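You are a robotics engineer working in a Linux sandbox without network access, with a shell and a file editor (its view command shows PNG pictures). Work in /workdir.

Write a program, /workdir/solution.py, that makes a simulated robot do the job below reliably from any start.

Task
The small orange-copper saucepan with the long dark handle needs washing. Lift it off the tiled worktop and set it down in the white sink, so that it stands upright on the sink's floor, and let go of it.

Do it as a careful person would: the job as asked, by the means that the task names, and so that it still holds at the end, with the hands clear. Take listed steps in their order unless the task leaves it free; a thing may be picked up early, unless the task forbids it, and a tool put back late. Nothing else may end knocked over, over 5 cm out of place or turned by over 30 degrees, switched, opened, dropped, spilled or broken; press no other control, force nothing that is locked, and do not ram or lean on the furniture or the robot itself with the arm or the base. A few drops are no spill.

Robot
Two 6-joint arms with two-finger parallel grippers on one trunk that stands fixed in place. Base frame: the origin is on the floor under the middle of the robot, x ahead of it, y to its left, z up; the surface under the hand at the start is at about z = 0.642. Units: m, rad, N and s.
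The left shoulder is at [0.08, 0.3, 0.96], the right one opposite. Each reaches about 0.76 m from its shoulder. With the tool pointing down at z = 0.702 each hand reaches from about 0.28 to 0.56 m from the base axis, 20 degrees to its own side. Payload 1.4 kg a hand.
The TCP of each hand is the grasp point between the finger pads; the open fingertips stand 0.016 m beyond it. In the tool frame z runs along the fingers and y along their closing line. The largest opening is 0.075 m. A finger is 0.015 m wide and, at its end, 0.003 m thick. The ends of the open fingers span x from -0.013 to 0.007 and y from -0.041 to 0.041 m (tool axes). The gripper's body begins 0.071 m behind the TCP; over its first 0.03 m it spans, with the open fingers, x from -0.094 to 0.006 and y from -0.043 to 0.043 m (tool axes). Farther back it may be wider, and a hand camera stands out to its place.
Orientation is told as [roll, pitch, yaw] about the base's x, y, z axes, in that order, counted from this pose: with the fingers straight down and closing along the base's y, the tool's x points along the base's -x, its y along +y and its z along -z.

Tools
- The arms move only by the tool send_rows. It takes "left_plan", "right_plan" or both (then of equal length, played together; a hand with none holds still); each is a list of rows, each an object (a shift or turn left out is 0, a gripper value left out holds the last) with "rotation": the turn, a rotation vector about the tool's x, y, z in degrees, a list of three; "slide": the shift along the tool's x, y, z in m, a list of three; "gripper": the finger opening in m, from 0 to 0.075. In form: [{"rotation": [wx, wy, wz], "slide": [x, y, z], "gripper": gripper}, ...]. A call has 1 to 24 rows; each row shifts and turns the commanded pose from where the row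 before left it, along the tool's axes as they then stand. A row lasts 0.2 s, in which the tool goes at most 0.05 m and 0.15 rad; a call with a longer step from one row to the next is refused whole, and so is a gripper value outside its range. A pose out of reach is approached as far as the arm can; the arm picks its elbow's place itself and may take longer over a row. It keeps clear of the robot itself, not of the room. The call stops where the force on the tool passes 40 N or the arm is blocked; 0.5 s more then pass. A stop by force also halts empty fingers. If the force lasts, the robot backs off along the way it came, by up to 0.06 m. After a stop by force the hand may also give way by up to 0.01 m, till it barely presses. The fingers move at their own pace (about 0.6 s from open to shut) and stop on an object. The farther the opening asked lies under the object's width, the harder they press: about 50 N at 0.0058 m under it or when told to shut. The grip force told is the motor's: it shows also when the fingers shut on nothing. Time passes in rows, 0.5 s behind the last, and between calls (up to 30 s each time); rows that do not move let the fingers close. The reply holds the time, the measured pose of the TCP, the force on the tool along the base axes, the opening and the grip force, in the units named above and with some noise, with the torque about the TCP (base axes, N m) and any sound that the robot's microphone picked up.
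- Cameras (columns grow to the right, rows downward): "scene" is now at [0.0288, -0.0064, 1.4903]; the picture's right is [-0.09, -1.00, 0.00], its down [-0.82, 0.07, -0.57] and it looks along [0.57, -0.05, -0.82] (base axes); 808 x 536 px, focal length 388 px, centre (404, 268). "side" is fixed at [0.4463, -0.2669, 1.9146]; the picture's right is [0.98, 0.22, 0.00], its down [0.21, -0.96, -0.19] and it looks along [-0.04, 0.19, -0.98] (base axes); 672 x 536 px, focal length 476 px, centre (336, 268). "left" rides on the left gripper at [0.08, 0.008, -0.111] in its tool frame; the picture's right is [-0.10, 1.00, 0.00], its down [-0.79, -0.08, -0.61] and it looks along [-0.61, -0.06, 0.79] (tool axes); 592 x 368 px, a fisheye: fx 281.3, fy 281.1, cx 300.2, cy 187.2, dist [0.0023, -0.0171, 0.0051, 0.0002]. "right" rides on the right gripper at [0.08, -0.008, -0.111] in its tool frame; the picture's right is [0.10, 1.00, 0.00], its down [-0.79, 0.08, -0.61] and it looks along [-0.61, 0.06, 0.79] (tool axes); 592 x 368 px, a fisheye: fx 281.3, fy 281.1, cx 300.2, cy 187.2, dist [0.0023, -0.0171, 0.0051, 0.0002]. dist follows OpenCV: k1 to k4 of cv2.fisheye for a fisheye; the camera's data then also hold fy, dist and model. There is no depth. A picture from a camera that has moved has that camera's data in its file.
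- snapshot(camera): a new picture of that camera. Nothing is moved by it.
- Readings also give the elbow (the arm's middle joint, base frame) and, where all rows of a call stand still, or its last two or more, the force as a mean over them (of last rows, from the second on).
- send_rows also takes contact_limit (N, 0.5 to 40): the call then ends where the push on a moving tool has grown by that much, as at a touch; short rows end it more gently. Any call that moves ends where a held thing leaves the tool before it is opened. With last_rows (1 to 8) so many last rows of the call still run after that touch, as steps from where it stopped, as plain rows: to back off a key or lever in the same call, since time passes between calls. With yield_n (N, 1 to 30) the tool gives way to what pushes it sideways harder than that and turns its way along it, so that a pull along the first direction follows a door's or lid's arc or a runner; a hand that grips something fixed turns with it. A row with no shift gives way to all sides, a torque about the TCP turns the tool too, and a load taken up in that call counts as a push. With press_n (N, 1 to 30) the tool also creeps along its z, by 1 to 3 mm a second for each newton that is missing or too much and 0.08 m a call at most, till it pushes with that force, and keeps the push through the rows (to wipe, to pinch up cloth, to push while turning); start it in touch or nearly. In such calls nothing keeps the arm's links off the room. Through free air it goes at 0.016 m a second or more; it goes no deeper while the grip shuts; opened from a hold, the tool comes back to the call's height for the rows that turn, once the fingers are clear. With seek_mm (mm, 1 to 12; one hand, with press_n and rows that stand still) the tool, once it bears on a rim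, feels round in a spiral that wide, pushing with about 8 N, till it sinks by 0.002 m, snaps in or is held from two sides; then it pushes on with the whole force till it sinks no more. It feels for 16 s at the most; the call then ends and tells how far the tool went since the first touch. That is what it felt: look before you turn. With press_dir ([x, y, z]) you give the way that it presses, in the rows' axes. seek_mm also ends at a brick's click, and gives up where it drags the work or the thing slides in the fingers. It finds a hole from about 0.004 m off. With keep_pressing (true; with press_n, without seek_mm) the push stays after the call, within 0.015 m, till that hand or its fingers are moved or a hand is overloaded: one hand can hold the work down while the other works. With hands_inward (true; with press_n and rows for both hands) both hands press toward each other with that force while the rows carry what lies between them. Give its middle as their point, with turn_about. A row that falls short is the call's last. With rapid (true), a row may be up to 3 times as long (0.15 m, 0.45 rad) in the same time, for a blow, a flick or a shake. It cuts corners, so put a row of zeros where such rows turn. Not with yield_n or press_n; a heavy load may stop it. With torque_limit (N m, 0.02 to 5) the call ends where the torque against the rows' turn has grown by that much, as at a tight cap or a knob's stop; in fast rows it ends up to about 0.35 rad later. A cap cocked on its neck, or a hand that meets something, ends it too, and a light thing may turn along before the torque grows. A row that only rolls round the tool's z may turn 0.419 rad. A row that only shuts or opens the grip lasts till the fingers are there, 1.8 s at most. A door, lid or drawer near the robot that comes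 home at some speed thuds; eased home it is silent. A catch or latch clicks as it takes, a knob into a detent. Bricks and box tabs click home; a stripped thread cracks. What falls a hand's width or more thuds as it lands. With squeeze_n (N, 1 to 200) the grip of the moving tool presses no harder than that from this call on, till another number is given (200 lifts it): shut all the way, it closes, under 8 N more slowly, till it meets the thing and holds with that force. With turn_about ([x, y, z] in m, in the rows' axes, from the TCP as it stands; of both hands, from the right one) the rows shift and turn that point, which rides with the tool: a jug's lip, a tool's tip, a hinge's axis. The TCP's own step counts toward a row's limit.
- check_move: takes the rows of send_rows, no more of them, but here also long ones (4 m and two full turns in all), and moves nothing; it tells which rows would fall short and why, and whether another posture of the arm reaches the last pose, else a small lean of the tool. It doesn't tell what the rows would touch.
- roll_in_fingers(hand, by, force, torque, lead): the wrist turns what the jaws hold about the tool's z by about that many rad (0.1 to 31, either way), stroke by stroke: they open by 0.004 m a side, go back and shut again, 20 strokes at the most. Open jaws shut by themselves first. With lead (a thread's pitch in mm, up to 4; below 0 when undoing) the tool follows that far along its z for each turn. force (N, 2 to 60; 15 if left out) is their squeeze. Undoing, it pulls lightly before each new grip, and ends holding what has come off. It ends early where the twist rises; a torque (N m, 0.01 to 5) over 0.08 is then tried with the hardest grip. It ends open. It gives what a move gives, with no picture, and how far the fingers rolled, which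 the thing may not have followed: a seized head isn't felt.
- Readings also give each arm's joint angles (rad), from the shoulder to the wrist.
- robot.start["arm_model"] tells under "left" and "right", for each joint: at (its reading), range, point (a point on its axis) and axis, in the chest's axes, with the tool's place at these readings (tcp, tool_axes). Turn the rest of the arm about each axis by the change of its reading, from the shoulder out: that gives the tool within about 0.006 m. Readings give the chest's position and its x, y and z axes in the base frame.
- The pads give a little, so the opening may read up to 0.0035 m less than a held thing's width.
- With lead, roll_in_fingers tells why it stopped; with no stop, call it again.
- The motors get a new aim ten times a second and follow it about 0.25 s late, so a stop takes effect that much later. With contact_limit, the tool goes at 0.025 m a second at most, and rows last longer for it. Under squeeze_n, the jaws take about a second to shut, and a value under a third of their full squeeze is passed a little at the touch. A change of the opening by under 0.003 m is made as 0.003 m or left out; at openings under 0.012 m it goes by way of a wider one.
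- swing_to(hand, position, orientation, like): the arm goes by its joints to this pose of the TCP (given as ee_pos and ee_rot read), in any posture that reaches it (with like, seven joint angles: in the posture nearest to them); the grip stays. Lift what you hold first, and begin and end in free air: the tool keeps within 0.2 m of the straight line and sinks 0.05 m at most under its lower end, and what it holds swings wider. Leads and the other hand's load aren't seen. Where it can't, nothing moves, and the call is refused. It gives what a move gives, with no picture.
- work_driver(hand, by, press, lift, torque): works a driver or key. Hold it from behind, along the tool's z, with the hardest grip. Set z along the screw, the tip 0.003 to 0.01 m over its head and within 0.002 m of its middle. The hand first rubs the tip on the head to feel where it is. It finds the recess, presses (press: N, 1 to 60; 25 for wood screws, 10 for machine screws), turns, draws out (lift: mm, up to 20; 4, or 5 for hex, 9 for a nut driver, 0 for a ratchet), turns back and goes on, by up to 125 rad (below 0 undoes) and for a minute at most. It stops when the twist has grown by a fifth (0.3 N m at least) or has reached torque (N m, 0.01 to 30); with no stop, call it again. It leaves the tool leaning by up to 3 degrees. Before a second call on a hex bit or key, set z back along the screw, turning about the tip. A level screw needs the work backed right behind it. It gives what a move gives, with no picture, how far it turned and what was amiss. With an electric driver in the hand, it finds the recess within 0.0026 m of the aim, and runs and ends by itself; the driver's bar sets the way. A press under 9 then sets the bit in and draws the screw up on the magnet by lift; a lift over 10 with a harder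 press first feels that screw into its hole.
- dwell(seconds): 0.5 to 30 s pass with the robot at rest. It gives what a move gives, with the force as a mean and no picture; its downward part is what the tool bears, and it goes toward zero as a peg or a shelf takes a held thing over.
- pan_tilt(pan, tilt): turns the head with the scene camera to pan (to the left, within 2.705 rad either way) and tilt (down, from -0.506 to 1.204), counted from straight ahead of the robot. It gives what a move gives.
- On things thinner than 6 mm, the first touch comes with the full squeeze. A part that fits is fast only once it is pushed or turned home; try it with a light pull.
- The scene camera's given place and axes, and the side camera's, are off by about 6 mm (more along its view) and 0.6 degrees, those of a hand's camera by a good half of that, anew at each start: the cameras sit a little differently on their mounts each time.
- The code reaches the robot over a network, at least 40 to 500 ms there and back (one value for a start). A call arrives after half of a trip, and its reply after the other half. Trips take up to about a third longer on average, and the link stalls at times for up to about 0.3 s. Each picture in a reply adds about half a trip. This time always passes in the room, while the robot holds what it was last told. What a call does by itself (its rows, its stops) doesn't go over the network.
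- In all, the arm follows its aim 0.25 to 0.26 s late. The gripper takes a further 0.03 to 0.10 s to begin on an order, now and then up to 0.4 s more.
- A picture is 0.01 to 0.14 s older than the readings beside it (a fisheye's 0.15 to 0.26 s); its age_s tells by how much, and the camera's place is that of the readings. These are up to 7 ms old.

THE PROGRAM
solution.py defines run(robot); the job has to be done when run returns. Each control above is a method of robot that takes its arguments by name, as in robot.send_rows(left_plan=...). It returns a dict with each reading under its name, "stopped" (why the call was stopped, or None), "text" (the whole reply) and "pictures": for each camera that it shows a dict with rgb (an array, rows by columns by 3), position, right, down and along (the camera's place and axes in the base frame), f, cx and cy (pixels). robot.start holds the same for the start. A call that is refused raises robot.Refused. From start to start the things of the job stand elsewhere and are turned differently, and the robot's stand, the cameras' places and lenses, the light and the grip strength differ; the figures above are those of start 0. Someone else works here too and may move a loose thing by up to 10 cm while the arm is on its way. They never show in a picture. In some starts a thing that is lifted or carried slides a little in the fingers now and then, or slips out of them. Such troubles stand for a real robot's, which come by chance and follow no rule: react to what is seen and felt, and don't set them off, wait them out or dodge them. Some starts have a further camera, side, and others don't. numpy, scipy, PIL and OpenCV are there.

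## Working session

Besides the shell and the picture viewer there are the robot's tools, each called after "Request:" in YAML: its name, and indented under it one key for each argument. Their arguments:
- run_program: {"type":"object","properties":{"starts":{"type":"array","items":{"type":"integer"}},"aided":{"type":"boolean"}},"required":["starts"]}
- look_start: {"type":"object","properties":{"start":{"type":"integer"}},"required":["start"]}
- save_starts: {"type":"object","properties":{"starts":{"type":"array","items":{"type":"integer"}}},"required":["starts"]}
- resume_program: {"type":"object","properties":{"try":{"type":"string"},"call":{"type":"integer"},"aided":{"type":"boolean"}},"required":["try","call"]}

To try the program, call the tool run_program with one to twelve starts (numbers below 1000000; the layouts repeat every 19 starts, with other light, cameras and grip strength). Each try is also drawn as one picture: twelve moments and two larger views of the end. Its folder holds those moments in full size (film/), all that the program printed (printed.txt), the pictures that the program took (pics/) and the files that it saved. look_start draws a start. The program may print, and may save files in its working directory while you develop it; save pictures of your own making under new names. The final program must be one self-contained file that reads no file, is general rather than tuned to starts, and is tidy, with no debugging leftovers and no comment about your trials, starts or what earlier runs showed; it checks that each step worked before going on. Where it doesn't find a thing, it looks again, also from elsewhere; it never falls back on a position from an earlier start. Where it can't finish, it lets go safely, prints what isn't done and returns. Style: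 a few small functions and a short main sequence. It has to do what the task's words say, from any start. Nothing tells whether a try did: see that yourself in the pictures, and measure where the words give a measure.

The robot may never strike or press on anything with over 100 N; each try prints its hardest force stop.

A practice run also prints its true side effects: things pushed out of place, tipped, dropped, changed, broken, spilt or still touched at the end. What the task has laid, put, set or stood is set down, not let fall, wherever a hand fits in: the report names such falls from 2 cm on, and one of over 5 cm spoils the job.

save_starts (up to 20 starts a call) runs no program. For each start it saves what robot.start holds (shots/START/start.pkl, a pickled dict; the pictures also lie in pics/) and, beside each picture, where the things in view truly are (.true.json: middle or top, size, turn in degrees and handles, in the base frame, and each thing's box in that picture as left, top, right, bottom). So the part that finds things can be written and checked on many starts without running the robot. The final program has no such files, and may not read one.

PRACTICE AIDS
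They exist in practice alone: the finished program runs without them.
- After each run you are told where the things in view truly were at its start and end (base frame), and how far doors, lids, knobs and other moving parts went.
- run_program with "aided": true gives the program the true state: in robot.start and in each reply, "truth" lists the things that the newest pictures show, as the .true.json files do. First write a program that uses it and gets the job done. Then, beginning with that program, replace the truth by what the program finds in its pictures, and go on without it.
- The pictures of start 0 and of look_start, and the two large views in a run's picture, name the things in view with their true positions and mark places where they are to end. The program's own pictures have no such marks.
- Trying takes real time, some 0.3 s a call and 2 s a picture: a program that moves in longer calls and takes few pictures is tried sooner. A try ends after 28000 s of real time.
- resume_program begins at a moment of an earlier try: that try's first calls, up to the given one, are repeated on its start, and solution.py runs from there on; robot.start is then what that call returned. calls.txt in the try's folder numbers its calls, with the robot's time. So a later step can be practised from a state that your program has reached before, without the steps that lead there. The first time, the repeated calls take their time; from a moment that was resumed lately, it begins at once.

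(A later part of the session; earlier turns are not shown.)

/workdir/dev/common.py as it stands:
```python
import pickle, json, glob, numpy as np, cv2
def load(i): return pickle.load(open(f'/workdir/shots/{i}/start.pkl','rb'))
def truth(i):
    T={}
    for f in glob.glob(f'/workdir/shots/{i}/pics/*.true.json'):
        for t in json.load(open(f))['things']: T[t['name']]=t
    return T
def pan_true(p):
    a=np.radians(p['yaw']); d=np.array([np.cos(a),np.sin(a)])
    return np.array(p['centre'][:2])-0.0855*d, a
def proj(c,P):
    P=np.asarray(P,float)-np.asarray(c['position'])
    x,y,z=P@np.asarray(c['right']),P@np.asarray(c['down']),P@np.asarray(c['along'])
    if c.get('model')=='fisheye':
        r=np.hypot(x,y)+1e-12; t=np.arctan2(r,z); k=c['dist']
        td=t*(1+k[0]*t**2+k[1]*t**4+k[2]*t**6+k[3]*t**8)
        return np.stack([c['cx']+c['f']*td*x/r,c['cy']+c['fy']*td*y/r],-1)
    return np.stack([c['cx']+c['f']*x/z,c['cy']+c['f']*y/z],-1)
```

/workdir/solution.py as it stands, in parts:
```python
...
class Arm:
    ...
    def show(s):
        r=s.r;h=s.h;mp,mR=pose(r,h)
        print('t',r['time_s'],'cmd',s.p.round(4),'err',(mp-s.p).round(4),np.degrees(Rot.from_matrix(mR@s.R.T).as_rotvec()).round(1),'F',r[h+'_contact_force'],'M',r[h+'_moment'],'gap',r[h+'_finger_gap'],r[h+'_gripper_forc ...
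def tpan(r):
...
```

View /workdir/pics/z.png

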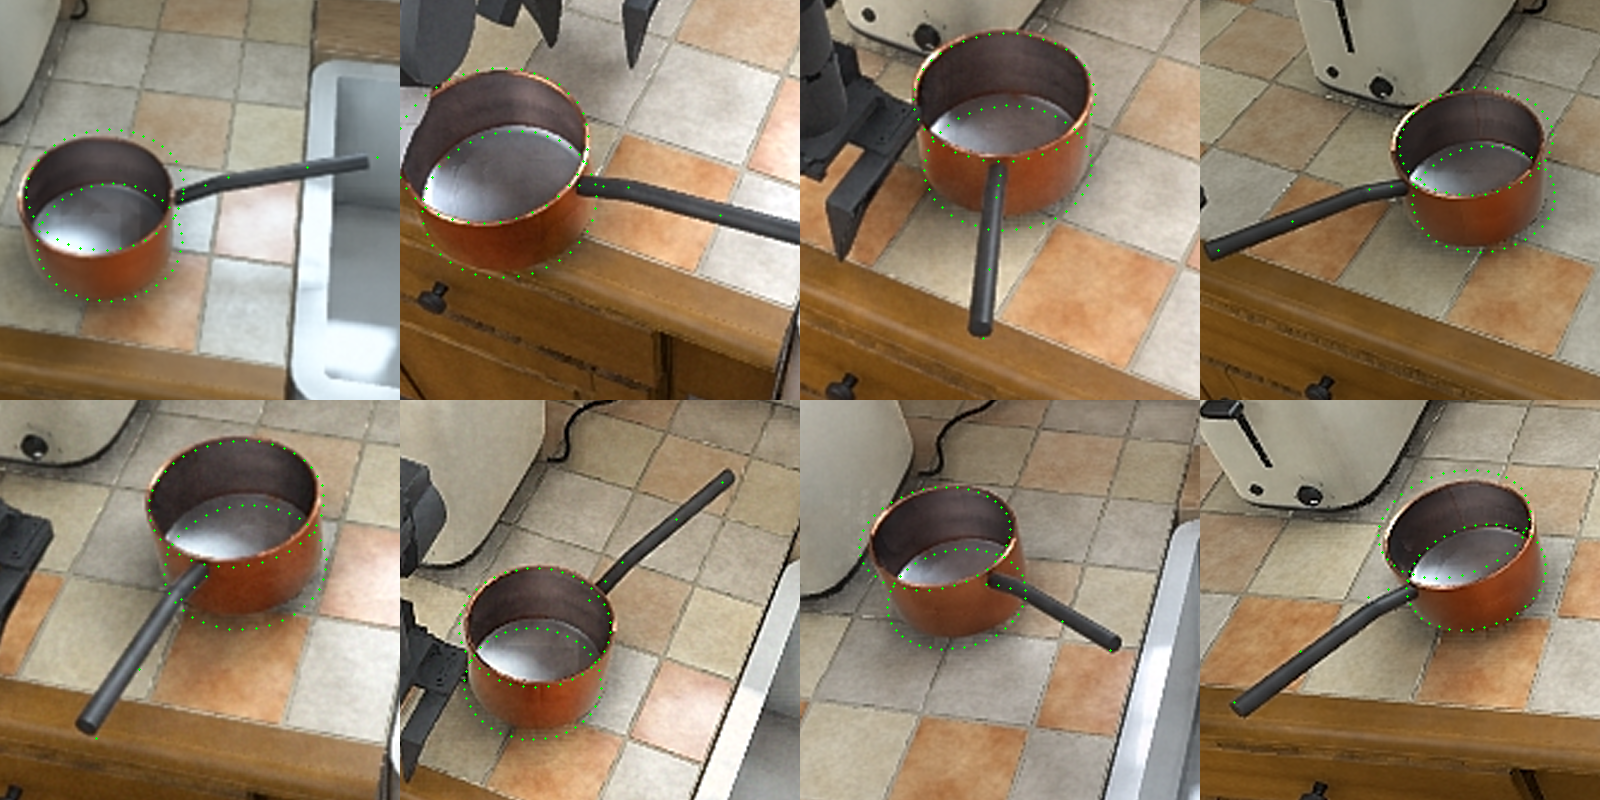

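Request:
run_program:
  starts: [1]
  aided: true

```text
start 1: the program ran to its end; ended at 56 s after 34 calls; force stops 0; side effects: none; picture: runs/002_start1/film.png
truly, at the start (base frame, m): small copper saucepan middle [0.452, 0.223, 0.915], turned 175.0 degrees; kitchen sink inside top [0.568, -0.3, 0.642], turned -90.0 degrees; toaster browning dial middle [0.592, 0.42, 0.898], turned to 100.0 degrees (shut 0.0, open 250.0); odds and ends drawer middle [0.523, 0.389, 0.68], slid to 0.0 (shut 0.0, open 0.328); toaster lever middle [0.701, 0.45, 0.986], slid to -0.0 (shut 0.0, open 0.076); toaster middle [0.732, 0.45, 0.955], turned -90.0 degrees; kettle switch middle [0.623, 0.763, 0.898], turned to 0.0 degrees (shut 0.0, open 14.0)
truly, at the end (base frame, m): small copper saucepan middle [0.452, 0.223, 0.915], turned 175.0 degrees; kitchen sink inside top [0.568, -0.3, 0.642], turned -90.0 degrees; toaster browning dial middle [0.592, 0.42, 0.898], turned to 100.0 degrees (shut 0.0, open 250.0); toaster cancel button middle [0.595, 0.48, 0.898], slid to -0.0 (shut 0.0, open 0.002); odds and ends drawer middle [0.523, 0.389, 0.68], slid to 0.0 (shut 0.0, open 0.328); toaster lever middle [0.701, 0.45, 0.986], slid to -0.0 (shut 0.0, open 0.076)
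truly, parts that move: toaster browning dial turns from 0 (shut) to 250 (open) degrees: 100 at the start, 100 to 100 on the way, 100 at the end; odds and ends drawer slides from 0 (shut) to 328 (open) mm: 0 at the start, 0 to 0 on the way, 0 at the end; toaster lever slides from 0 (shut) to 76 (open) mm: -0 at the start, -0 to -0 on the way, -0 at the end; kettle switch turns from 0 (shut) to 14 (open) degrees: 0 at the start, 0 to 0 on the way, 0 at the end; toaster cancel button slides from 0 (shut) to 2 (open) mm: -0 at the start, -0 to -0 on the way, -0 at the end
5 0.905 ] err [-0.1478  0.1213 -0.0167] [ 0.7 -1.  -0.5] F [-1.9, -1.4, 0.4] M [-0.01, 0.06, 0.02] gap 0.0749 0.1 q [-0.269, 0.469, 0.0, 1.607, 1.044, 1.578, -0.278] None []
t 31.8 cmd [0.5372 0.2835 1.03  ] err [-0.1509  0.1193 -0.0197] [ 0.7 -0.9 -0.5] F [-2.7, -0.8, -2.7] M [0.02, -0.01, 0.0] gap 0.0749 0.1 q [-0.267, 0.442, 0.0, 1.161, 1.522, 1.578, -0.276] None []
{'name': 'small copper saucepan', 'centre': [0.452, 0.223, 0.915], 'size': [0.311, 0.14, 0.111], 'yaw': 175.0, 'tilt': 0, 'foot_top_z': [0.86, 0.971], 'handles': [[0.357, 0.232, 0.952]]}
t 34.5 cmd [0.4276 0.2251 1.03  ] err [-0.1493  0.1217 -0.0203] [ 0.5 -0.6 -0.3] F [1.6, 1.0, 0.9] M [0.03, -0.02, -0.04] gap 0.0749 0.0 q [-0.157, -0.03, 0.0, 1.737, 1.424, 1.576, -0.25] None []
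t 37.1 cmd [0.4276 0.2251 0.94  ] err [-0.148   0.1216 -0.0192] [ 0.5 -1.  -0.4] F [0.1, 1.1, 0.9] M [-0.04, 0.03, -0.05] gap 0.0749 0.2 q [-0.157, -0.007, 0.0, 2.066, 1.065, 1.576, -0.251] None []
t 39.1 cmd [0.4276 0.2251 0.94  ] err [-0.1486  0.1216 -0.0214] [ 0.4 -0.8 -0.4] F [1.6, 2.3, 1.5] M [-0.03, 0.02, -0.03] gap 0.0 40.2 q [-0.157, -0.005, 0.0, 2.073, 1.058, 1.576, -0.251] None []
{'name': 'small copper saucepan', 'centre': [0.452, 0.223, 0.915], 'size': [0.311, 0.14, 0.111], 'yaw': 175.0, 'tilt': 0, 'foot_top_z': [0.86, 0.971], 'handles': [[0.357, 0.232, 0.952]]}
t 42.8 cmd [0.4276 0.2251 1.04  ] err [-0.1509  0.1205 -0.0234] [ 0.5 -0.6 -0.4] F [-2.4, -0.5, -2.4] M [0.03, 0.01, -0.05] gap 0.0 40.0 q [-0.155, -0.033, 0.0, 1.712, 1.452, 1.576, -0.248] None []
{'name': 'small copper saucepan', 'centre': [0.452, 0.223, 0.915], 'size': [0.311, 0.14, 0.111], 'yaw': 175.0, 'tilt': 0, 'foot_top_z': [0.86, 0.971], 'handles': [[0.357, 0.232, 0.952]]}
{'name': 'small copper saucepan', 'centre': [0.452, 0.223, 0.915], 'size': [0.311, 0.14, 0.111], 'yaw': 175.0, 'tilt': 0, 'foot_top_z': [0.86, 0.971], 'handles': [[0.357, 0.232, 0.952]]}
t 50.6 cmd [0.4276 0.2251 0.94  ] err [-0.1492  0.1216 -0.0201] [ 0.5 -1.  -0.4] F [0.0, 0.6, 1.6] M [-0.02, 0.04, 0.04] gap 0.0 40.7 q [-0.157, -0.012, 0.0, 2.075, 1.059, 1.576, -0.251] None []
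t 53.0 cmd [0.4276 0.2251 0.94  ] err [-0.1496  0.1216 -0.0209] [ 0.4 -0.8 -0.3] F [-0.2, -0.5, 1.5] M [-0.02, 0.02, 0.0] gap 0.0749 0.0 q [-0.157, -0.009, 0.0, 2.075, 1.059, 1.576, -0.25] None []
t 55.8 cmd [0.4276 0.2251 1.04  ] err [-0.1503  0.1203 -0.0246] [ 0.4 -0.3 -0.4] F [-0.4, 0.3, -2.2] M [-0.01, -0.05, -0.05] gap 0.0749 0.1 q [-0.154, -0.028, 0.0, 1.712, 1.45, 1.576, -0.248] None []
```

```bash
cd /workdir; head -c 4500 runs/002_start1/printed.txt; head -12 runs/002_start1/calls.txt | cut -c1-300; ls runs/002_start1 runs/002_start1/pics
```

```text
t 1.9 cmd [0.3788 0.4094 1.0362] err [ 0.     -0.0004 -0.0228] [ 0.2 -0.5  0. ] F [-4.7, -0.6, -2.2] M [-0.01, 0.0, 0.03] gap 0.0749 0.0 q [-0.288, 0.424, 0.0, 1.173, 1.529, 1.58, -0.295] None []
time_s: 1.9
left_ee_pos: [0.3788, 0.409, 1.0134]
left_ee_rot: [0.012, -0.012, -0.007]
left_contact_force: [-4.7, -0.6, -2.2]
left_moment: [-0.01, 0.0, 0.03]
left_finger_gap: 0.0749
left_gripper_force: 0.0
left_joint angles: [-0.288, 0.424, 0.0, 1.173, 1.529, 1.58, -0.295]
left_elbow: [0.183, 0.3362, 1.2011]
left hand out of reach, approached as far as the arm can: row 6 (row 6: joint 4 at its end (1 is at the shoulder); short by 0.024 m and 0.0 rad)
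right_ee_pos: [0.3974, -0.2998, 0.8845]
right_ee_rot: [-0.006, -0.002, 0.009]
right_contact_force: [-0.6, 0.5, 0.6]
right_moment: [-0.02, 0.02, -0.01]
right_finger_gap: 0.0749
right_gripper_force: 0.0
right_joint angles: [0.005, 0.468, 0.0, 1.628, 1.044, 1.576, -0.005]
right_elbow: [0.199, -0.299, 1.1962]
left joints allow a turn about the tool's z of: [1.745, -2.443]
chest position: [-0.0, 0.0001, 0.96]
chest axes: [[1.0, 0.0, 0.0], [0.0, 1.0, 0.0], [0.0, 0.0, 1.0]]
head pan, tilt: [0.202, 0.874]
t 3.0 cmd [0.5372 0.2835 1.03  ] err [-0.1527  0.1201 -0.0188] [ 0.7 -0.8 -0.4] F [-3.6, -0.4, -1.6] M [-0.03, 0.01, -0.05] gap 0.0749 0.1 q [-0.271, 0.438, 0.0, 1.161, 1.525, 1.578, -0.278] None []
t 5.8 cmd [0.5372 0.2835 0.915 ] err [-0.1469  0.1214 -0.0153] [ 0.8 -1.3 -0.5] F [-0.2, 0.6, 1.2] M [-0.02, 0.01, -0.06] gap 0.0749 0.0 q [-0.269, 0.459, 0.0, 1.576, 1.082, 1.578, -0.278] None []
{'name': 'small copper saucepan', 'centre': [0.452, 0.223, 0.915], 'size': [0.311, 0.14, 0.111], 'yaw': 175.0, 'tilt': 0, 'foot_top_z': [0.86, 0.971], 'handles': [[0.357, 0.232, 0.952]]}
t 8.2 cmd [0.5372 0.2835 0.915 ] err [-0.1471  0.1213 -0.0181] [ 0.7 -0.8 -0.5] F [1.0, 0.1, 0.9] M [-0.04, 0.03, 0.0] gap 0.0 41.5 q [-0.269, 0.466, 0.0, 1.576, 1.082, 1.578, -0.278] None []
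{'name': 'small copper saucepan', 'centre': [0.452, 0.223, 0.915], 'size': [0.311, 0.14, 0.111], 'yaw': 175.0, 'tilt': 0, 'foot_top_z': [0.86, 0.971], 'handles': [[0.357, 0.232, 0.952]]}
t 11.9 cmd [0.5372 0.2835 1.02  ] err [-0.15    0.1197 -0.0227] [ 0.6 -0.4 -0.5] F [-1.1, -0.7, -1.7] M [-0.02, -0.06, -0.01] gap 0.0 41.2 q [-0.267, 0.447, 0.0, 1.206, 1.48, 1.578, -0.276] None []
time_s: 11.9
left_ee_pos: [0.3872, 0.4032, 0.9973]
left_ee_rot: [0.01, -0.007, -0.008]
left_contact_force: [-1.1, -0.7, -1.7]
left_mean force: [-2.84, -0.79, -2.06]
left_moment: [-0.02, -0.06, -0.01]
left_finger_gap: 0.0
left_gripper_force: 41.2
left_joint angles: [-0.267, 0.447, 0.0, 1.206, 1.48, 1.578, -0.276]
left_elbow: [0.189, 0.335, 1.198]
right_ee_pos: [0.3974, -0.2998, 0.8845]
right_ee_rot: [-0.006, -0.002, 0.009]
right_contact_force: [1.1, 0.4, 0.1]
right_mean force: [0.11, -0.15, 0.02]
right_moment: [0.01, 0.0, 0.02]
right_finger_gap: 0.0749
right_gripper_force: 0.0
right_joint angles: [0.005, 0.468, 0.0, 1.628, 1.044, 1.576, -0.005]
right_elbow: [0.199, -0.299, 1.1962]
left joints allow a turn about the tool's z of: [1.745, -2.443]
chest position: [-0.0, 0.0001, 0.96]
chest axes: [[1.0, 0.0, 0.0], [0.0, 1.0, 0.0], [0.0, 0.0, 1.0]]
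head pan, tilt: [0.202, 0.874]
{'name': 'small copper saucepan', 'centre': [0.452, 0.223, 0.915], 'size': [0.311, 0.14, 0.111], 'yaw': 175.0, 'tilt': 0, 'foot_top_z': [0.86, 0.971], 'handles': [[0.357, 0.232, 0.952]]}
{'name': 'small copper saucepan', 'centre': [0.452, 0.223, 0.915], 'size': [0.311, 0.14, 0.111], 'yaw': 175.0, 'tilt': 0, 'foot_top_z': [0.86, 0.971], 'handles': [[0.357, 0.232, 0.952]]}
t 19.8 cmd [0.5372 0.2835 0.925 ] err [-0.1468  0.1217 -0.0155] [ 0.8 -1.4 -0.4] F [0.8, -0.9, 1.8] M [-0.02, 0.03, -0.01] gap 0.0 42.1 q [-0.271, 0.449, 0.0, 1.55, 1.115, 1.578, -0.278] None []
t 21.4 cmd [0.5372 0.2835 0.92  ] err [-0.1484  0.1214 -0.016 ] [ 0.8 -1.1 -0.4] F [-0.2, 0.2, 1.3] M [0.0, 0.04, -0.02] gap 0.0 41.8 q [-0.271, 0.452, 0.0, 1.569, 1.1, 1.578, -0.278] None []
t 23.0 cmd [0.5372 0.2835 0.915 ] err [-0.1475  0.1214 -0.016 ] [ 0.8 -1.1 -0.5] F [0.6, 0.3, 1.1] M [-0.01, 0.02, 0.01] gap 0.0 41.3 q [-0.269, 0.459, 0.0, 1.578, 1.082, 1.578, -0.278] None []
t 24.7 cmd [0.5372 0.2835 0.91  ] err [-0.1471  0.1215 -0.0154] [ 0.8 -1.1 -0.4] F [-0.3, 0.2, 0.9] M [0.0, 0.02, -0.01] gap 0.0 42.0 q [-0.271, 0.464, 0.0, 1.59, 1.065, 1.578, -0.278] None []
t 26.2 cmd [0.5372 0.2835 0.905 ] err [-0.1472  0.1216 -0.0151] [ 0.8 -1.1 -0.4] F [-0.6, -0.5, 1.9] M [-0.04, 0.06, 0.01] gap 0.0 41.2 q [-0.271, 0.469, 1 1.9 s send_rows
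2 3.0 s send_rows
3 5.8 s send_rows
4 6.0 s snapshot
5 8.2 s send_rows
6 8.5 s snapshot
7 8.9 s snapshot
8 11.9 s send_rows
9 12.2 s snapshot
10 12.6 s snapshot
11 16.5 s dwell
12 16.8 s snapshot
runs/002_start1:
calls.txt
film
film.png
pics
printed.txt
solution.py

runs/002_start1/pics:
000_left.json
000_left.png
000_right.json
000_right.png
000_scene.json
000_scene.png
000_side.json
000_side.png
005_scene.json
005_scene.png
007_scene.json
007_scene.png
008_left.json
008_left.png
010_scene.json
010_scene.png
011_left.json
011_left.png
013_scene.json
013_scene.png
020_scene.json
020_scene.png
024_scene.json
024_scene.png
029_scene.json
029_scene.png
030_left.json
030_left.png
032_scene.json
032_scene.png
033_left.json
033_left.png
035_scene.json
035_scene.png
```

```bash
cd /workdir; cat > dev/lib0.py <<'E'
import numpy as np
from scipy.spatial.transform import Rotation as Rot
R0=np.diag([-1.,1,-1])
def pose(r,h): return np.array(r[h+'_ee_pos']), Rot.from_euler('xyz',r[h+'_ee_rot']).as_matrix()@R0
def down(yaw,tilt=0): return Rot.from_euler('z',yaw).as_matrix()@Rot.from_euler('y',-tilt).as_matrix()@R0
def ik(h,p,R):
    base=np.array([.06,.3 if h=='left' else -.3,.96])
    W=p-R@np.array([.044,0,.1665])-base
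    q1=np.arctan2(W[...,1],W[...,0]); u=np.stack([np.cos(q1),np.sin(q1),0*q1],-1); n=np.stack([-np.sin(q1),np.cos(q1),0*q1],-1)
    z=R[...,2]; th=np.arctan2((z*u).sum(-1),z[...,2])%(2*np.pi); q5=np.arcsin(np.clip((z*n).sum(-1),-1,1))
    a5=-np.cos(th)[...,None]*u+np.sin(th)[...,None]*np.array([0,0,1.])
    q6=np.arctan2((a5*R[...,1]).sum(-1),-(a5*R[...,0]).sum(-1))
    r=np.hypot(W[...,0],W[...,1])-.02-.0738*np.sin(th); zz=W[...,2]-.0738*np.cos(th); D=np.hypot(r,zz)
    e=np.arccos(np.clip((D*D-.264**2-.2523**2)/(2*.264*.2523),-1,1))
    q2=np.arctan2(r,zz)-np.arctan2(.2523*np.sin(e),.264+.2523*np.cos(e)); q3=e+.2404
    return np.stack([q1,q2,q3,th-q2-q3,q5,q6],-1),D
class Arm:
    def __init__(s,robot,h):
        s.robot,s.h=robot,h; s.r=robot.start
    @property
    def p(s): return pose(s.r,s.h)[0]
    @property
    def R(s): return pose(s.r,s.h)[1]
    def go(s,p,R=None,step=.03,turn=.12,grip=None,hold=0,**kw):
        p0,Rc=s.p,s.R
        R=s.R if R is None else R; p=np.array(p,float)
        w=Rot.from_matrix(s.R.T@R).as_rotvec()
        n=max(1,int(np.ceil(max(np.linalg.norm(p-s.p)/step,np.linalg.norm(w)/turn))))
        rows=[]
        for k in range(n):
            row={'slide':(Rc.T@(p-p0)/n).tolist(),'rotation':np.degrees(w/n).tolist()}
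            if grip is not None: row['gripper']=grip
            rows.append(row); Rc=Rc@Rot.from_rotvec(w/n).as_matrix()
        rows+=[{'slide':[0,0,0]}]*hold
        for k in range(0,len(rows),24):
            s.r=s.robot.send_rows(**{s.h+'_plan':rows[k:k+24]},**kw)
        s.show(p,R)
        return s.r
    def show(s,p,R):
        r=s.r;h=s.h;mp,mR=pose(r,h)
        print('t',r['time_s'],'cmd',p.round(3),'err',((mp-p)*1000).round(0),np.degrees(Rot.from_matrix(mR@R.T).as_rotvec()).round(1),'F',r.get(h+'_mean force',r[h+'_contact_force']),'M',r[h+'_moment'],'gap',r[h+'_finger_gap'],r[h+'_gripper_force'],r['stopped'] or '',[l for l in r['text'].split('\n') if 'reach' in l or 'sound' in l])
def tpan(r):
    t=r['truth']; t=t['things'] if isinstance(t,dict) else t
    for x in t:
        if x['name']=='small copper saucepan': return x
def tp(robot):
    p=tpan(robot.snapshot(camera='scene'))
    print('   pan',p and [p[k] for k in ('centre','yaw','tilt','foot_top_z','handles')]); return p
E
cd dev; python3 -c "
from common import *; from lib0 import *
for i in (0,1,8):
  s=load(i)
  for h in ('left','right'): print(ik(h,*pose(s,h))[0].round(3), s[h+'_joint angles'])
for yaw in (0,1.57):
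 for z in (.70,.75,.92,.97,1.0,1.03,1.06):
  out=[]
  for t in (0,15,30,45):
    R=Rot.from_euler('y',-np.radians(t)).as_matrix()@down(yaw)
    xs=np.arange(.1,.9,.005); P=np.c_[xs+.06,0*xs+.3,0*xs+z]
    q,D=ik('left',P,np.tile(R,(len(xs),1,1))); ok=(D<.51)&(abs(q[:,3])<1.5)&(q[:,2]<3)
    out.append((t,xs[ok].min().round(3),xs[ok].max().round(3)) if ok.any() else None)
  print(yaw,z,[o and tuple(map(float,o)) for o in out])
"
cd /workdir; cat dev/lib0.py > solution.py; cat >> solution.py <<'E'
def run(robot):
    A=Arm(robot,'left'); p=tpan(robot.start); a=np.radians(p['yaw']); d=np.array([np.cos(a),np.sin(a)])
    b=np.array(p['centre'][:2])-.0855*d
    A.go([*A.p[:2],.985])
    g=b+[0,.068]
    A.go([*g,.985],down(0,.25),hold=2)
    A.go([*g,.985],down(0,.25),hold=2); robot.snapshot(camera='left')
    A.go([*g,.915],down(0,.25),step=.015,hold=2)
    tp(robot)
    A.go(A.p,grip=0.0,hold=3)
    tp(robot); robot.snapshot(camera='left')
    A.go([*g,.99],step=.015,hold=3)
    tp(robot); robot.snapshot(camera='left')
    robot.dwell(seconds=3)
    tp(robot)
    A.go([*g,.935],step=.015,hold=3)
    for k in range(6):
        A.go(A.p-[0,0,.005],hold=3)
    tp(robot)
    A.go(A.p,grip=0.075,hold=3)
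    A.go([*g,.99],step=.015,hold=3)
    p=tp(robot); a=np.radians(p['yaw']); d=np.array([np.cos(a),np.sin(a)])
    b=np.array(p['centre'][:2])-.0855*d
    g=b+.10*d
    A.go([*g,1.0],down(a-np.pi,.25),hold=2)
    A.go([*g,.937],step=.015,hold=2)
    A.go(A.p,grip=0.0,hold=3)
    tp(robot); robot.snapshot(camera='left')
    A.go([*g,1.02],step=.015,hold=3)
    tp(robot); robot.snapshot(camera='left')
    robot.dwell(seconds=3)
    tp(robot)
    A.go([*g,.94],step=.015,hold=3)
    A.go(A.p,grip=0.075,hold=3)
    A.go([*g,1.0],step=.015,hold=3)
E
```

```text
[-1.000e-03  1.380e-01  2.061e+00  9.380e-01 -3.000e-03  4.000e-03] [0.002, 0.136, 0.0, 2.061, 0.937, 1.567, -0.005]
[ 0.005  0.468  1.628  1.043  0.004 -0.004] [0.005, 0.468, 0.0, 1.628, 1.044, 1.567, -0.003]
[0.289 0.451 1.645 1.039 0.007 0.296] [-0.29, 0.454, 0.0, 1.642, 1.04, 1.578, -0.297]
[ 0.004  0.467  1.629  1.044 -0.006 -0.005] [0.003, 0.468, 0.0, 1.628, 1.044, 1.576, -0.005]
[0.848 0.453 1.624 1.042 0.009 0.845] [-0.848, 0.454, 0.0, 1.623, 1.044, 1.58, -0.845]
[ 0.     0.467  1.628  1.044 -0.009 -0.005] [0.0, 0.466, 0.0, 1.628, 1.044, 1.58, -0.005]
0 0.7 [(0.0, 0.1, 0.485), (15.0, 0.14, 0.545), (30.0, 0.2, 0.61), (45.0, 0.25, 0.665)]
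0 0.75 [(0.0, 0.1, 0.485), (15.0, 0.135, 0.545), (30.0, 0.2, 0.61), (45.0, 0.26, 0.665)]
0 0.92 [(0.0, 0.1, 0.435), (15.0, 0.1, 0.505), (30.0, 0.1, 0.575), (45.0, 0.1, 0.64)]
0 0.97 [(0.0, 0.1, 0.385), (15.0, 0.1, 0.48), (30.0, 0.1, 0.55), (45.0, 0.1, 0.62)]
0 1.0 [(0.0, 0.11, 0.335), (15.0, 0.1, 0.46), (30.0, 0.1, 0.53), (45.0, 0.1, 0.605)]
0 1.03 [None, (15.0, 0.11, 0.43), (30.0, 0.1, 0.51), (45.0, 0.1, 0.59)]
0 1.06 [None, (15.0, 0.155, 0.38), (30.0, 0.1, 0.49), (45.0, 0.1, 0.57)]
1.57 0.7 [(0.0, 0.11, 0.525), (15.0, 0.17, 0.585), (30.0, 0.22, 0.645), (45.0, 0.295, 0.69)]
1.57 0.75 [(0.0, 0.11, 0.525), (15.0, 0.17, 0.585), (30.0, 0.235, 0.645), (45.0, 0.275, 0.695)]
1.57 0.92 [(0.0, 0.1, 0.475), (15.0, 0.1, 0.55), (30.0, 0.1, 0.615), (45.0, 0.11, 0.68)]
1.57 0.97 [(0.0, 0.1, 0.425), (15.0, 0.1, 0.525), (30.0, 0.1, 0.595), (45.0, 0.125, 0.665)]
1.57 1.0 [(0.0, 0.15, 0.38), (15.0, 0.105, 0.51), (30.0, 0.11, 0.58), (45.0, 0.13, 0.65)]
1.57 1.03 [None, (15.0, 0.135, 0.485), (30.0, 0.12, 0.565), (45.0, 0.135, 0.635)]
1.57 1.06 [None, (15.0, 0.175, 0.44), (30.0, 0.135, 0.54), (45.0, 0.14, 0.62)]
```

Request:
run_program:
  starts: [1]
  aided: true

```text
start 1: the program ran to its end; ended at 56 s after 38 calls; force stops 0; side effects: none; picture: runs/003_start1/film.png
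truly, at the start (base frame, m): small copper saucepan middle [0.452, 0.223, 0.915], turned 175.0 degrees; kitchen sink inside top [0.568, -0.3, 0.642], turned -90.0 degrees; toaster browning dial middle [0.592, 0.42, 0.898], turned to 100.0 degrees (shut 0.0, open 250.0); odds and ends drawer middle [0.523, 0.389, 0.68], slid to 0.0 (shut 0.0, open 0.328); toaster lever middle [0.701, 0.45, 0.986], slid to -0.0 (shut 0.0, open 0.076); toaster middle [0.732, 0.45, 0.955], turned -90.0 degrees; kettle switch middle [0.623, 0.763, 0.898], turned to 0.0 degrees (shut 0.0, open 14.0)
truly, at the end (base frame, m): small copper saucepan middle [0.454, 0.219, 0.915], turned -179.0 degrees; kitchen sink inside top [0.568, -0.3, 0.642], turned -90.0 degrees; toaster browning dial middle [0.592, 0.42, 0.898], turned to 100.0 degrees (shut 0.0, open 250.0); toaster cancel button middle [0.595, 0.48, 0.898], slid to -0.0 (shut 0.0, open 0.002); toaster lever middle [0.701, 0.45, 0.986], slid to -0.0 (shut 0.0, open 0.076); odds and ends drawer middle [0.523, 0.389, 0.68], slid to 0.0 (shut 0.0, open 0.328); toaster middle [0.732, 0.45, 0.955], turned -90.0 degrees
truly, parts that move: toaster browning dial turns from 0 (shut) to 250 (open) degrees: 100 at the start, 100 to 100 on the way, 100 at the end; odds and ends drawer slides from 0 (shut) to 328 (open) mm: 0 at the start, 0 to 0 on the way, 0 at the end; toaster lever slides from 0 (shut) to 76 (open) mm: -0 at the start, -0 to -0 on the way, -0 at the end; kettle switch turns from 0 (shut) to 14 (open) degrees: 0 at the start, 0 to 0 on the way, 0 at the end; toaster cancel button slides from 0 (shut) to 2 (open) mm: -0 at the start, -0 to -0 on the way, -0 at the end; second tap spout turns from 0 (shut) to 60 (open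) degrees: 0 at the start, 0 to 0 on the way, 0 at the end
4.2  []
t 21.7 cmd [0.533 0.284 0.919] err [-0. -1. -1.] [0.  0.2 0. ] F [11.78, -0.46, -4.96] M [0.36, -0.17, -0.01] gap 0.0069 54.2  []
t 23.3 cmd [0.533 0.283 0.914] err [ 0. -0.  4.] [-0.1 -0.5 -0. ] F [12.87, -0.12, -3.43] M [0.33, -0.17, -0.02] gap 0.0069 54.2  []
t 24.9 cmd [0.533 0.283 0.913] err [0. 0. 5.] [-0.  -0.3 -0. ] F [9.65, -0.12, -3.66] M [0.24, -0.18, 0.02] gap 0.0069 54.3  []
t 26.5 cmd [0.534 0.283 0.912] err [-0. -1.  4.] [-0.1 -0.5 -0. ] F [10.0, 0.39, -2.31] M [0.21, -0.19, -0.02] gap 0.0069 54.2  []
t 28.1 cmd [0.533 0.282 0.912] err [ 1. -0.  3.] [-0.2 -0.5 -0. ] F [8.88, 0.64, -1.18] M [0.15, -0.22, -0.02] gap 0.0069 54.1  []
t 29.7 cmd [0.534 0.282 0.91 ] err [ 1. -1.  3.] [-0.3 -0.5  0.2] F [10.37, 0.83, -0.03] M [0.02, -0.13, -0.02] gap 0.0069 54.0  []
   pan [[0.455, 0.222, 0.918], 176.0, 2, [0.86, 0.977], [[0.36, 0.228, 0.955]]]
t 32.1 cmd [0.535 0.282 0.913] err [-2. -3.  6.] [-1.  -0.3 -0.2] F [4.48, 0.08, -0.1] M [-0.02, 0.02, -0.06] gap 0.0746 0.1  []
t 34.0 cmd [0.537 0.284 0.99 ] err [ 6. -4. -7.] [-0.2 -3.   0. ] F [-6.9, 0.5, -3.4] M [0.04, -0.28, 0.05] gap 0.0746 0.1  ['left hand out of reach, approached as far as the arm can: row 5 (row 5: joint 4 at its end (1 is at the shoulder); short by 0.015 m and 0.0 rad)']
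   pan [[0.454, 0.224, 0.915], 176.0, 0, [0.86, 0.971], [[0.36, 0.231, 0.952]]]
t 36.4 cmd [0.44  0.225 1.   ] err [-7.  1. -2.] [-0.   2.9 -0.2] F [7.22, -0.43, 2.56] M [-0.04, 0.05, -0.02] gap 0.0746 0.0  []
t 38.6 cmd [0.44  0.225 0.937] err [ 1. -0.  8.] [-0.2 -1.3  0.1] F [0.31, 0.41, 1.94] M [-0.02, 0.06, -0.01] gap 0.0746 0.1  []
t 40.6 cmd [0.441 0.225 0.945] err [-1. -1. -2.] [0.  0.1 0. ] F [1.58, 0.21, 2.27] M [-0.12, 0.13, 0.05] gap 0.0155 54.3  []
   pan [[0.454, 0.225, 0.915], 175.0, 0, [0.86, 0.971], [[0.36, 0.233, 0.952]]]
t 44.1 cmd [0.44  0.225 1.02 ] err [ -6.   1. -18.] [0.5 3.6 0. ] F [-7.16, 1.12, -9.7] M [-0.03, 0.17, 0.03] gap 0.0155 53.8  []
   pan [[0.439, 0.227, 0.969], 177.0, 23, [0.857, 1.08], [[0.366, 0.231, 1.039]]]
   pan [[0.439, 0.227, 0.969], 177.0, 23, [0.857, 1.081], [[0.366, 0.231, 1.039]]]
t 51.6 cmd [0.44  0.225 0.94 ] err [ 4. -0. 14.] [-0.  -1.9  0.1] F [1.01, -0.48, 0.03] M [0.04, -0.15, 0.07] gap 0.0155 53.8  []
t 53.6 cmd [0.444 0.225 0.954] err [ 4. -1.  0.] [-0.2 -0.8 -0. ] F [-0.41, -0.12, -0.4] M [-0.04, 0.02, 0.0] gap 0.0749 0.0  []
t 55.8 cmd [0.44  0.225 1.   ] err [ 2.  1. -3.] [0. 0. 0.] F [-1.11, -0.03, -2.83] M [-0.02, -0.03, 0.03] gap 0.0749 0.1  []
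```

```bash
cd /workdir; head -18 runs/003_start1/printed.txt; cat > dev/mont.py <<'E'
import sys,cv2,numpy as np
# mont.py out cols width files...
out,cols,w=sys.argv[1],int(sys.argv[2]),int(sys.argv[3]); ims=[]
for f in sys.argv[4:]:
    crop=None
    if '@' in f: f,c=f.split('@'); crop=[int(v) for v in c.split(',')]
    im=cv2.imread(f)
    if crop: im=im[crop[1]:crop[3],crop[0]:crop[2]]
    im=cv2.resize(im,(w,int(im.shape[0]*w/im.shape[1])),interpolation=cv2.INTER_AREA if w<im.shape[1] else cv2.INTER_CUBIC)
    cv2.putText(im,'/'.join(f.split('/')[-3::2]),(3,12),0,.4,(0,255,0),1); ims.append(im)
h=max(i.shape[0] for i in ims); ims=[np.pad(i,((0,h-i.shape[0]),(0,0),(0,0))) for i in ims]
while len(ims)%cols: ims.append(np.zeros_like(ims[0]))
cv2.imwrite(out,np.vstack([np.hstack(ims[k:k+cols]) for k in range(0,len(ims),cols)]))
E
cd runs/003_start1/pics; ls *.png | tr '\n' ' '; cd /workdir; P=runs/003_start1/pics; L=$(ls $P/*left.png | tail -n +2); S=$(ls $P/*scene.png | sed -n '4p;9p;10p' | sed 's/$/@150,100,520,340/'); python3 dev/mont.py pics/z.png 4 400 $L $S
```

```text
t 1.5 cmd [0.379 0.409 0.985] err [-1. -0. -6.] [-0.2  0.8  0. ] F [-2.3, 0.1, -2.7] M [0.0, -0.03, 0.03] gap 0.0749 0.0  []
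t 4.1 cmd [0.537 0.284 0.985] err [1. 2. 9.] [-0.2 -1.9 -0.2] F [-7.24, 0.49, -3.12] M [-0.01, -0.14, -0.04] gap 0.0749 0.0  []
t 5.1 cmd [0.537 0.284 0.985] err [1. 2. 9.] [-0.2 -1.9 -0.2] F [-6.3, 0.6, -3.2] M [-0.01, -0.12, -0.02] gap 0.0749 0.0  ['left hand out of reach, approached as far as the arm can: row 1 (row 1: joint 4 at its end (1 is at the shoulder); short by 0.008 m and 0.035 rad)']
t 7.9 cmd [0.537 0.284 0.915] err [-4.  1. -9.] [ 0.1  1.4 -0.1] F [8.98, -0.07, 1.32] M [0.02, 0.03, -0.02] gap 0.0749 0.1  []
   pan [[0.452, 0.223, 0.915], 175.0, 0, [0.86, 0.971], [[0.357, 0.232, 0.952]]]
t 10.4 cmd [0.533 0.285 0.906] err [ 0. -2.  1.] [-0.3 -0.1  0.2] F [-2.08, 0.72, -0.14] M [-0.17, -0.06, 0.0] gap 0.0069 54.5  []
   pan [[0.452, 0.223, 0.915], 175.0, 0, [0.86, 0.971], [[0.358, 0.231, 0.952]]]
t 13.2 cmd [0.537 0.284 0.99 ] err [  2.   4. -29.] [2.1 0.7 0.3] F [-6.5, 0.0, -8.5] M [0.32, -0.39, 0.05] gap 0.0069 53.6  ['left hand out of reach, approached as far as the arm can: row 6 (row 6: joint 4 at its end (1 is at the shoulder); short by 0.014 m and 0.0 rad)']
   pan [[0.461, 0.226, 0.966], 176.0, 3, [0.907, 1.026], [[0.366, 0.23, 1.003]]]
   pan [[0.461, 0.226, 0.966], 177.0, 3, [0.906, 1.026], [[0.366, 0.23, 1.003]]]
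t 20.1 cmd [0.537 0.284 0.935] err [ -4.   0. -11.] [ 0.5  1.7 -0. ] F [12.84, -0.08, -4.77] M [0.36, -0.19, -0.02] gap 0.0069 54.2  []
t 21.7 cmd [0.533 0.284 0.919] err [-0. -1. -1.] [0.  0.2 0. ] F [11.78, -0.46, -4.96] M [0.36, -0.17, -0.01] gap 0.0069 54.2  []
t 23.3 cmd [0.533 0.283 0.914] err [ 0. -0.  4.] [-0.1 -0.5 -0. ] F [12.87, -0.12, -3.43] M [0.33, -0.17, -0.02] gap 0.0069 54.2  []
t 24.9 cmd [0.533 0.283 0.913] err [0. 0. 5.] [-0.  -0.3 -0. ] F [9.65, -0.12, -3.66] M [0.24, -0.18, 0.02] gap 0.0069 54.3  []
t 26.5 cmd [0.534 0.283 0.912] err [-0. -1.  4.] [-0.1 -0.5 -0. ] F [10.0, 0.39, -2.31] M [0.21, -0.19, -0.02] gap 0.0069 54.2  []
t 28.1 cmd [0.533 0.282 0.912] err [ 1. -0.  3.] [-0.2 -0.5 -0. ] F [8.88, 0.64, -1.18] M [0.15, -0.22, -0.02] gap 0.0069 54.1  []
t 29.7 cmd [0.534 0.282 0.91 ] err [ 1. -1.  3.] [-0.3 -0.5  0.2] F [10.37, 0.83, -0.03] M [0.02, -0.13, -0.02] gap 0.0069 54.0  []
   pan [[0.455, 0.222, 0.918], 176.0, 2, [0.86, 0.977], [[0.36, 0.228, 0.955]]]
000_left.png 000_right.png 000_scene.png 000_side.png 005_left.png 007_scene.png 009_scene.png 010_left.png 012_scene.png 013_left.png 015_scene.png 025_scene.png 028_scene.png 033_scene.png 034_left.png 036_scene.png 037_left.png 039_scene.png 
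```

View /workdir/pics/z.png

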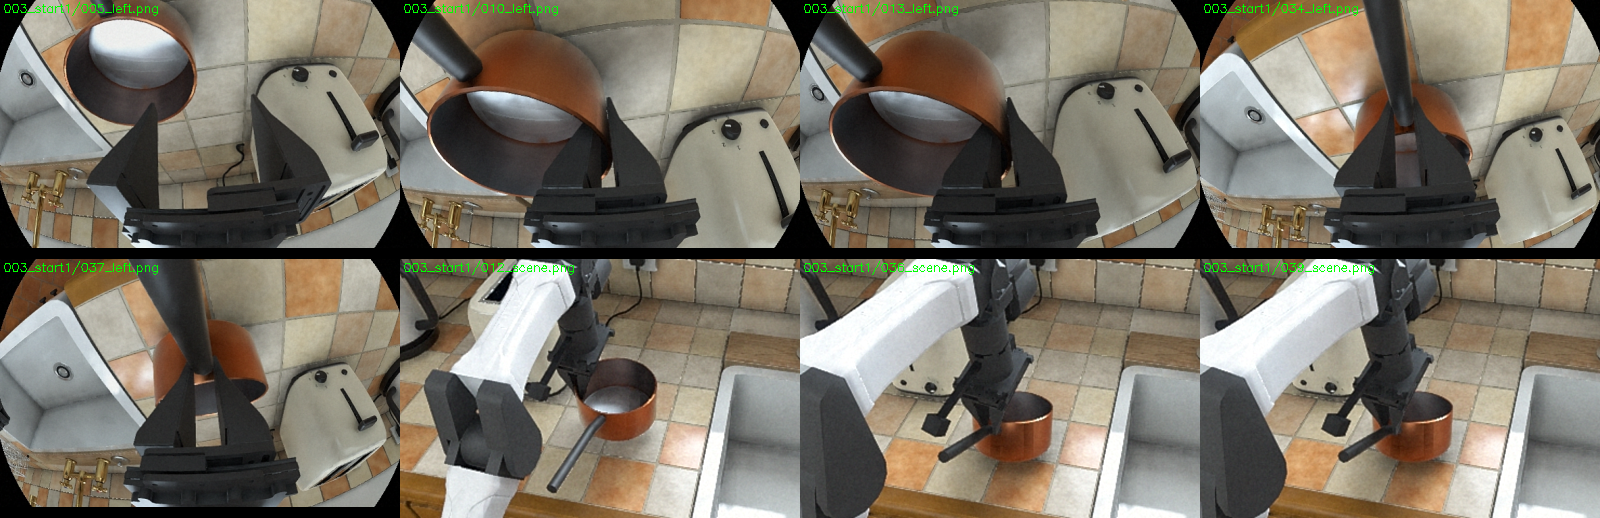

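```bash
cd /workdir/dev; cat > ortho.py <<'E'
from common import *
def ortho(i,cam,z,xs,ys):
    s=load(i); c=s['pictures'][cam]; o=truth(i)['kitchen sink inside']['top']
    X,Y=np.meshgrid(xs,ys,indexing='ij'); uv=proj(c,np.stack([X+o[0],Y+o[1],0*X+z],-1)).astype('f4')
    im=cv2.remap(c['rgb'][:,:,::-1].astype('f4'),uv[...,0],uv[...,1],cv2.INTER_LINEAR,borderValue=(-999,)*3)
    im[im<0]=np.nan; return im
def grid(im,xs,ys):
    im=np.nan_to_num(im).astype('u1').copy()
    for x in np.arange(-.3,.41,.1):
        k=int(np.argmin(abs(xs-x))); cv2.putText(im,'%.1f'%x,(0,k),0,.4,(0,255,0),1)
        for y in np.arange(-.5,.91,.1):
            j=int(np.argmin(abs(ys-y))); cv2.drawMarker(im,(j,k),(0,0,255),0,7); cv2.putText(im,'%.1f'%y,(j-10,10),0,.4,(0,255,0),1)
    return im
if __name__=='__main__':
    xs=np.arange(.4,-.32,-.001); ys=np.arange(.95,-.55,-.001)
    a=np.nanmedian([ortho(i,'side',.86,xs,ys) for i in range(19)],0)
    b=np.nanmedian([ortho(i,'scene',.86,xs,ys) for i in range(19)],0)
    cv2.imwrite('../pics/z.png',np.vstack([grid(a,xs,ys),grid(b,xs,ys)]))
E
python3 ortho.py 2>/dev/null
```

```text
(no output)
```

View /workdir/pics/z.png

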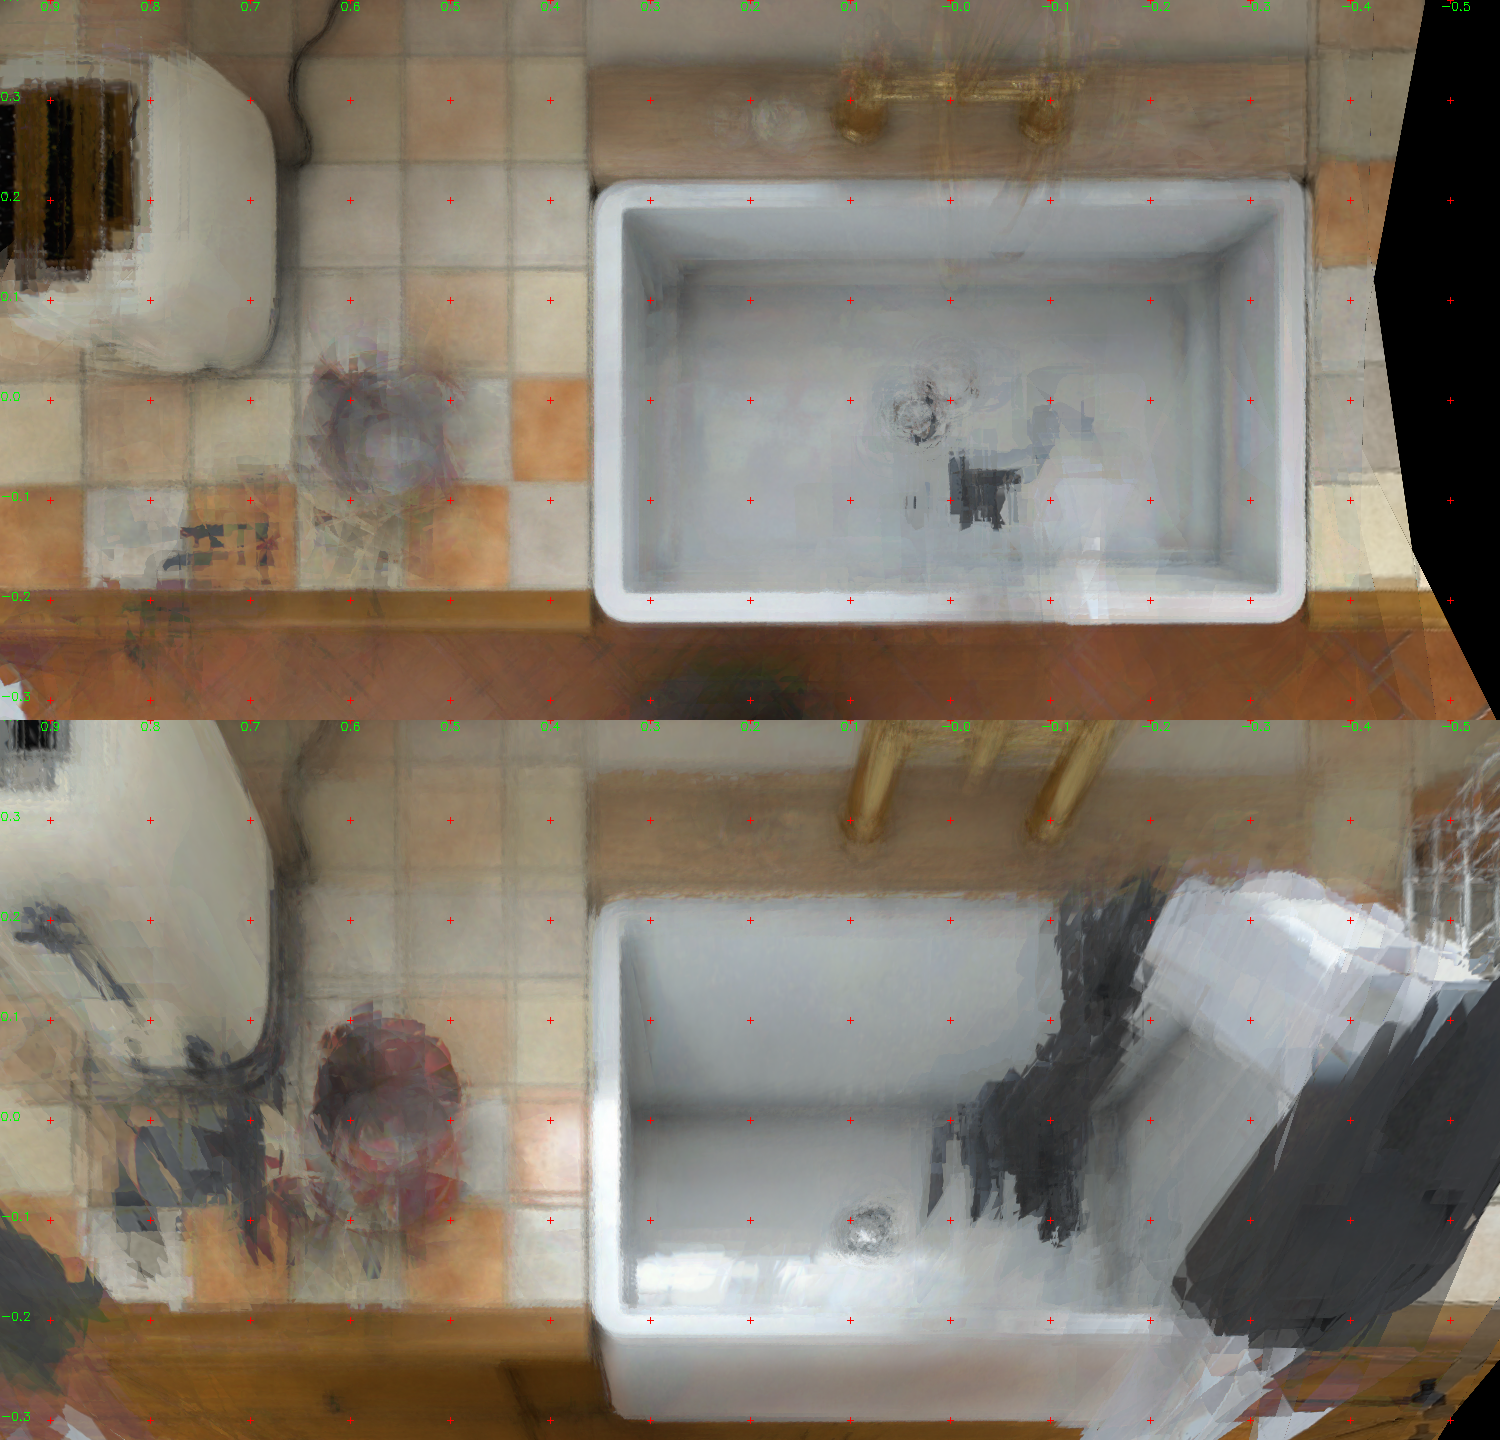

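```bash
cd /workdir/dev; cat > ov.py <<'E'
from common import *; from lib0 import *
g=.0375
S=np.array([(-.003,s*(g+.002),.007,.011) for s in(1,-1)]+[(-.008,s*(g+.007),-.022,.017) for s in(1,-1)]+[(-.015,s*(g+.012),-.055,.024) for s in(1,-1)]
 +[(-.07,s*(g+.005),-.08,.028) for s in(1,-1)]+[(-.044,0,-.095,.055),(-.044,0,-.16,.05),(-.044,0,-.23,.05),(.085,0,-.115,.028),(.04,0,-.12,.014)])
ims=[]
for i,cam,h in [(15,'scene','right'),(15,'scene','left'),(8,'scene','left'),(0,'scene','left'),(12,'scene','right'),(15,'side','left'),(6,'side','right'),(18,'side','left')]:
    s=load(i); c=s['pictures'][cam]; p,R=pose(s,h)
    u=proj(c,p+R@[0,0,-.11]); K=2.0; M=np.array([[K,0,200-K*u[0]],[0,K,200-K*u[1]]])
    im=cv2.warpAffine(c['rgb'][:,:,::-1].copy(),M,(400,400),flags=cv2.INTER_CUBIC); im=(255*(im/255)**.6).astype('u1')
    for q in S:
        P=p+R@q[:3]; z=(P-c['position'])@c['along']
        cv2.circle(im,tuple(int(v) for v in M@[*proj(c,P),1]),int(K*c['f']*q[3]/z),(0,255,0),1)
    ims.append(im)
cv2.imwrite('../pics/z.png',np.vstack([np.hstack(ims[:4]),np.hstack(ims[4:])]))
E
python3 ov.py
```

```text
(no output)
```

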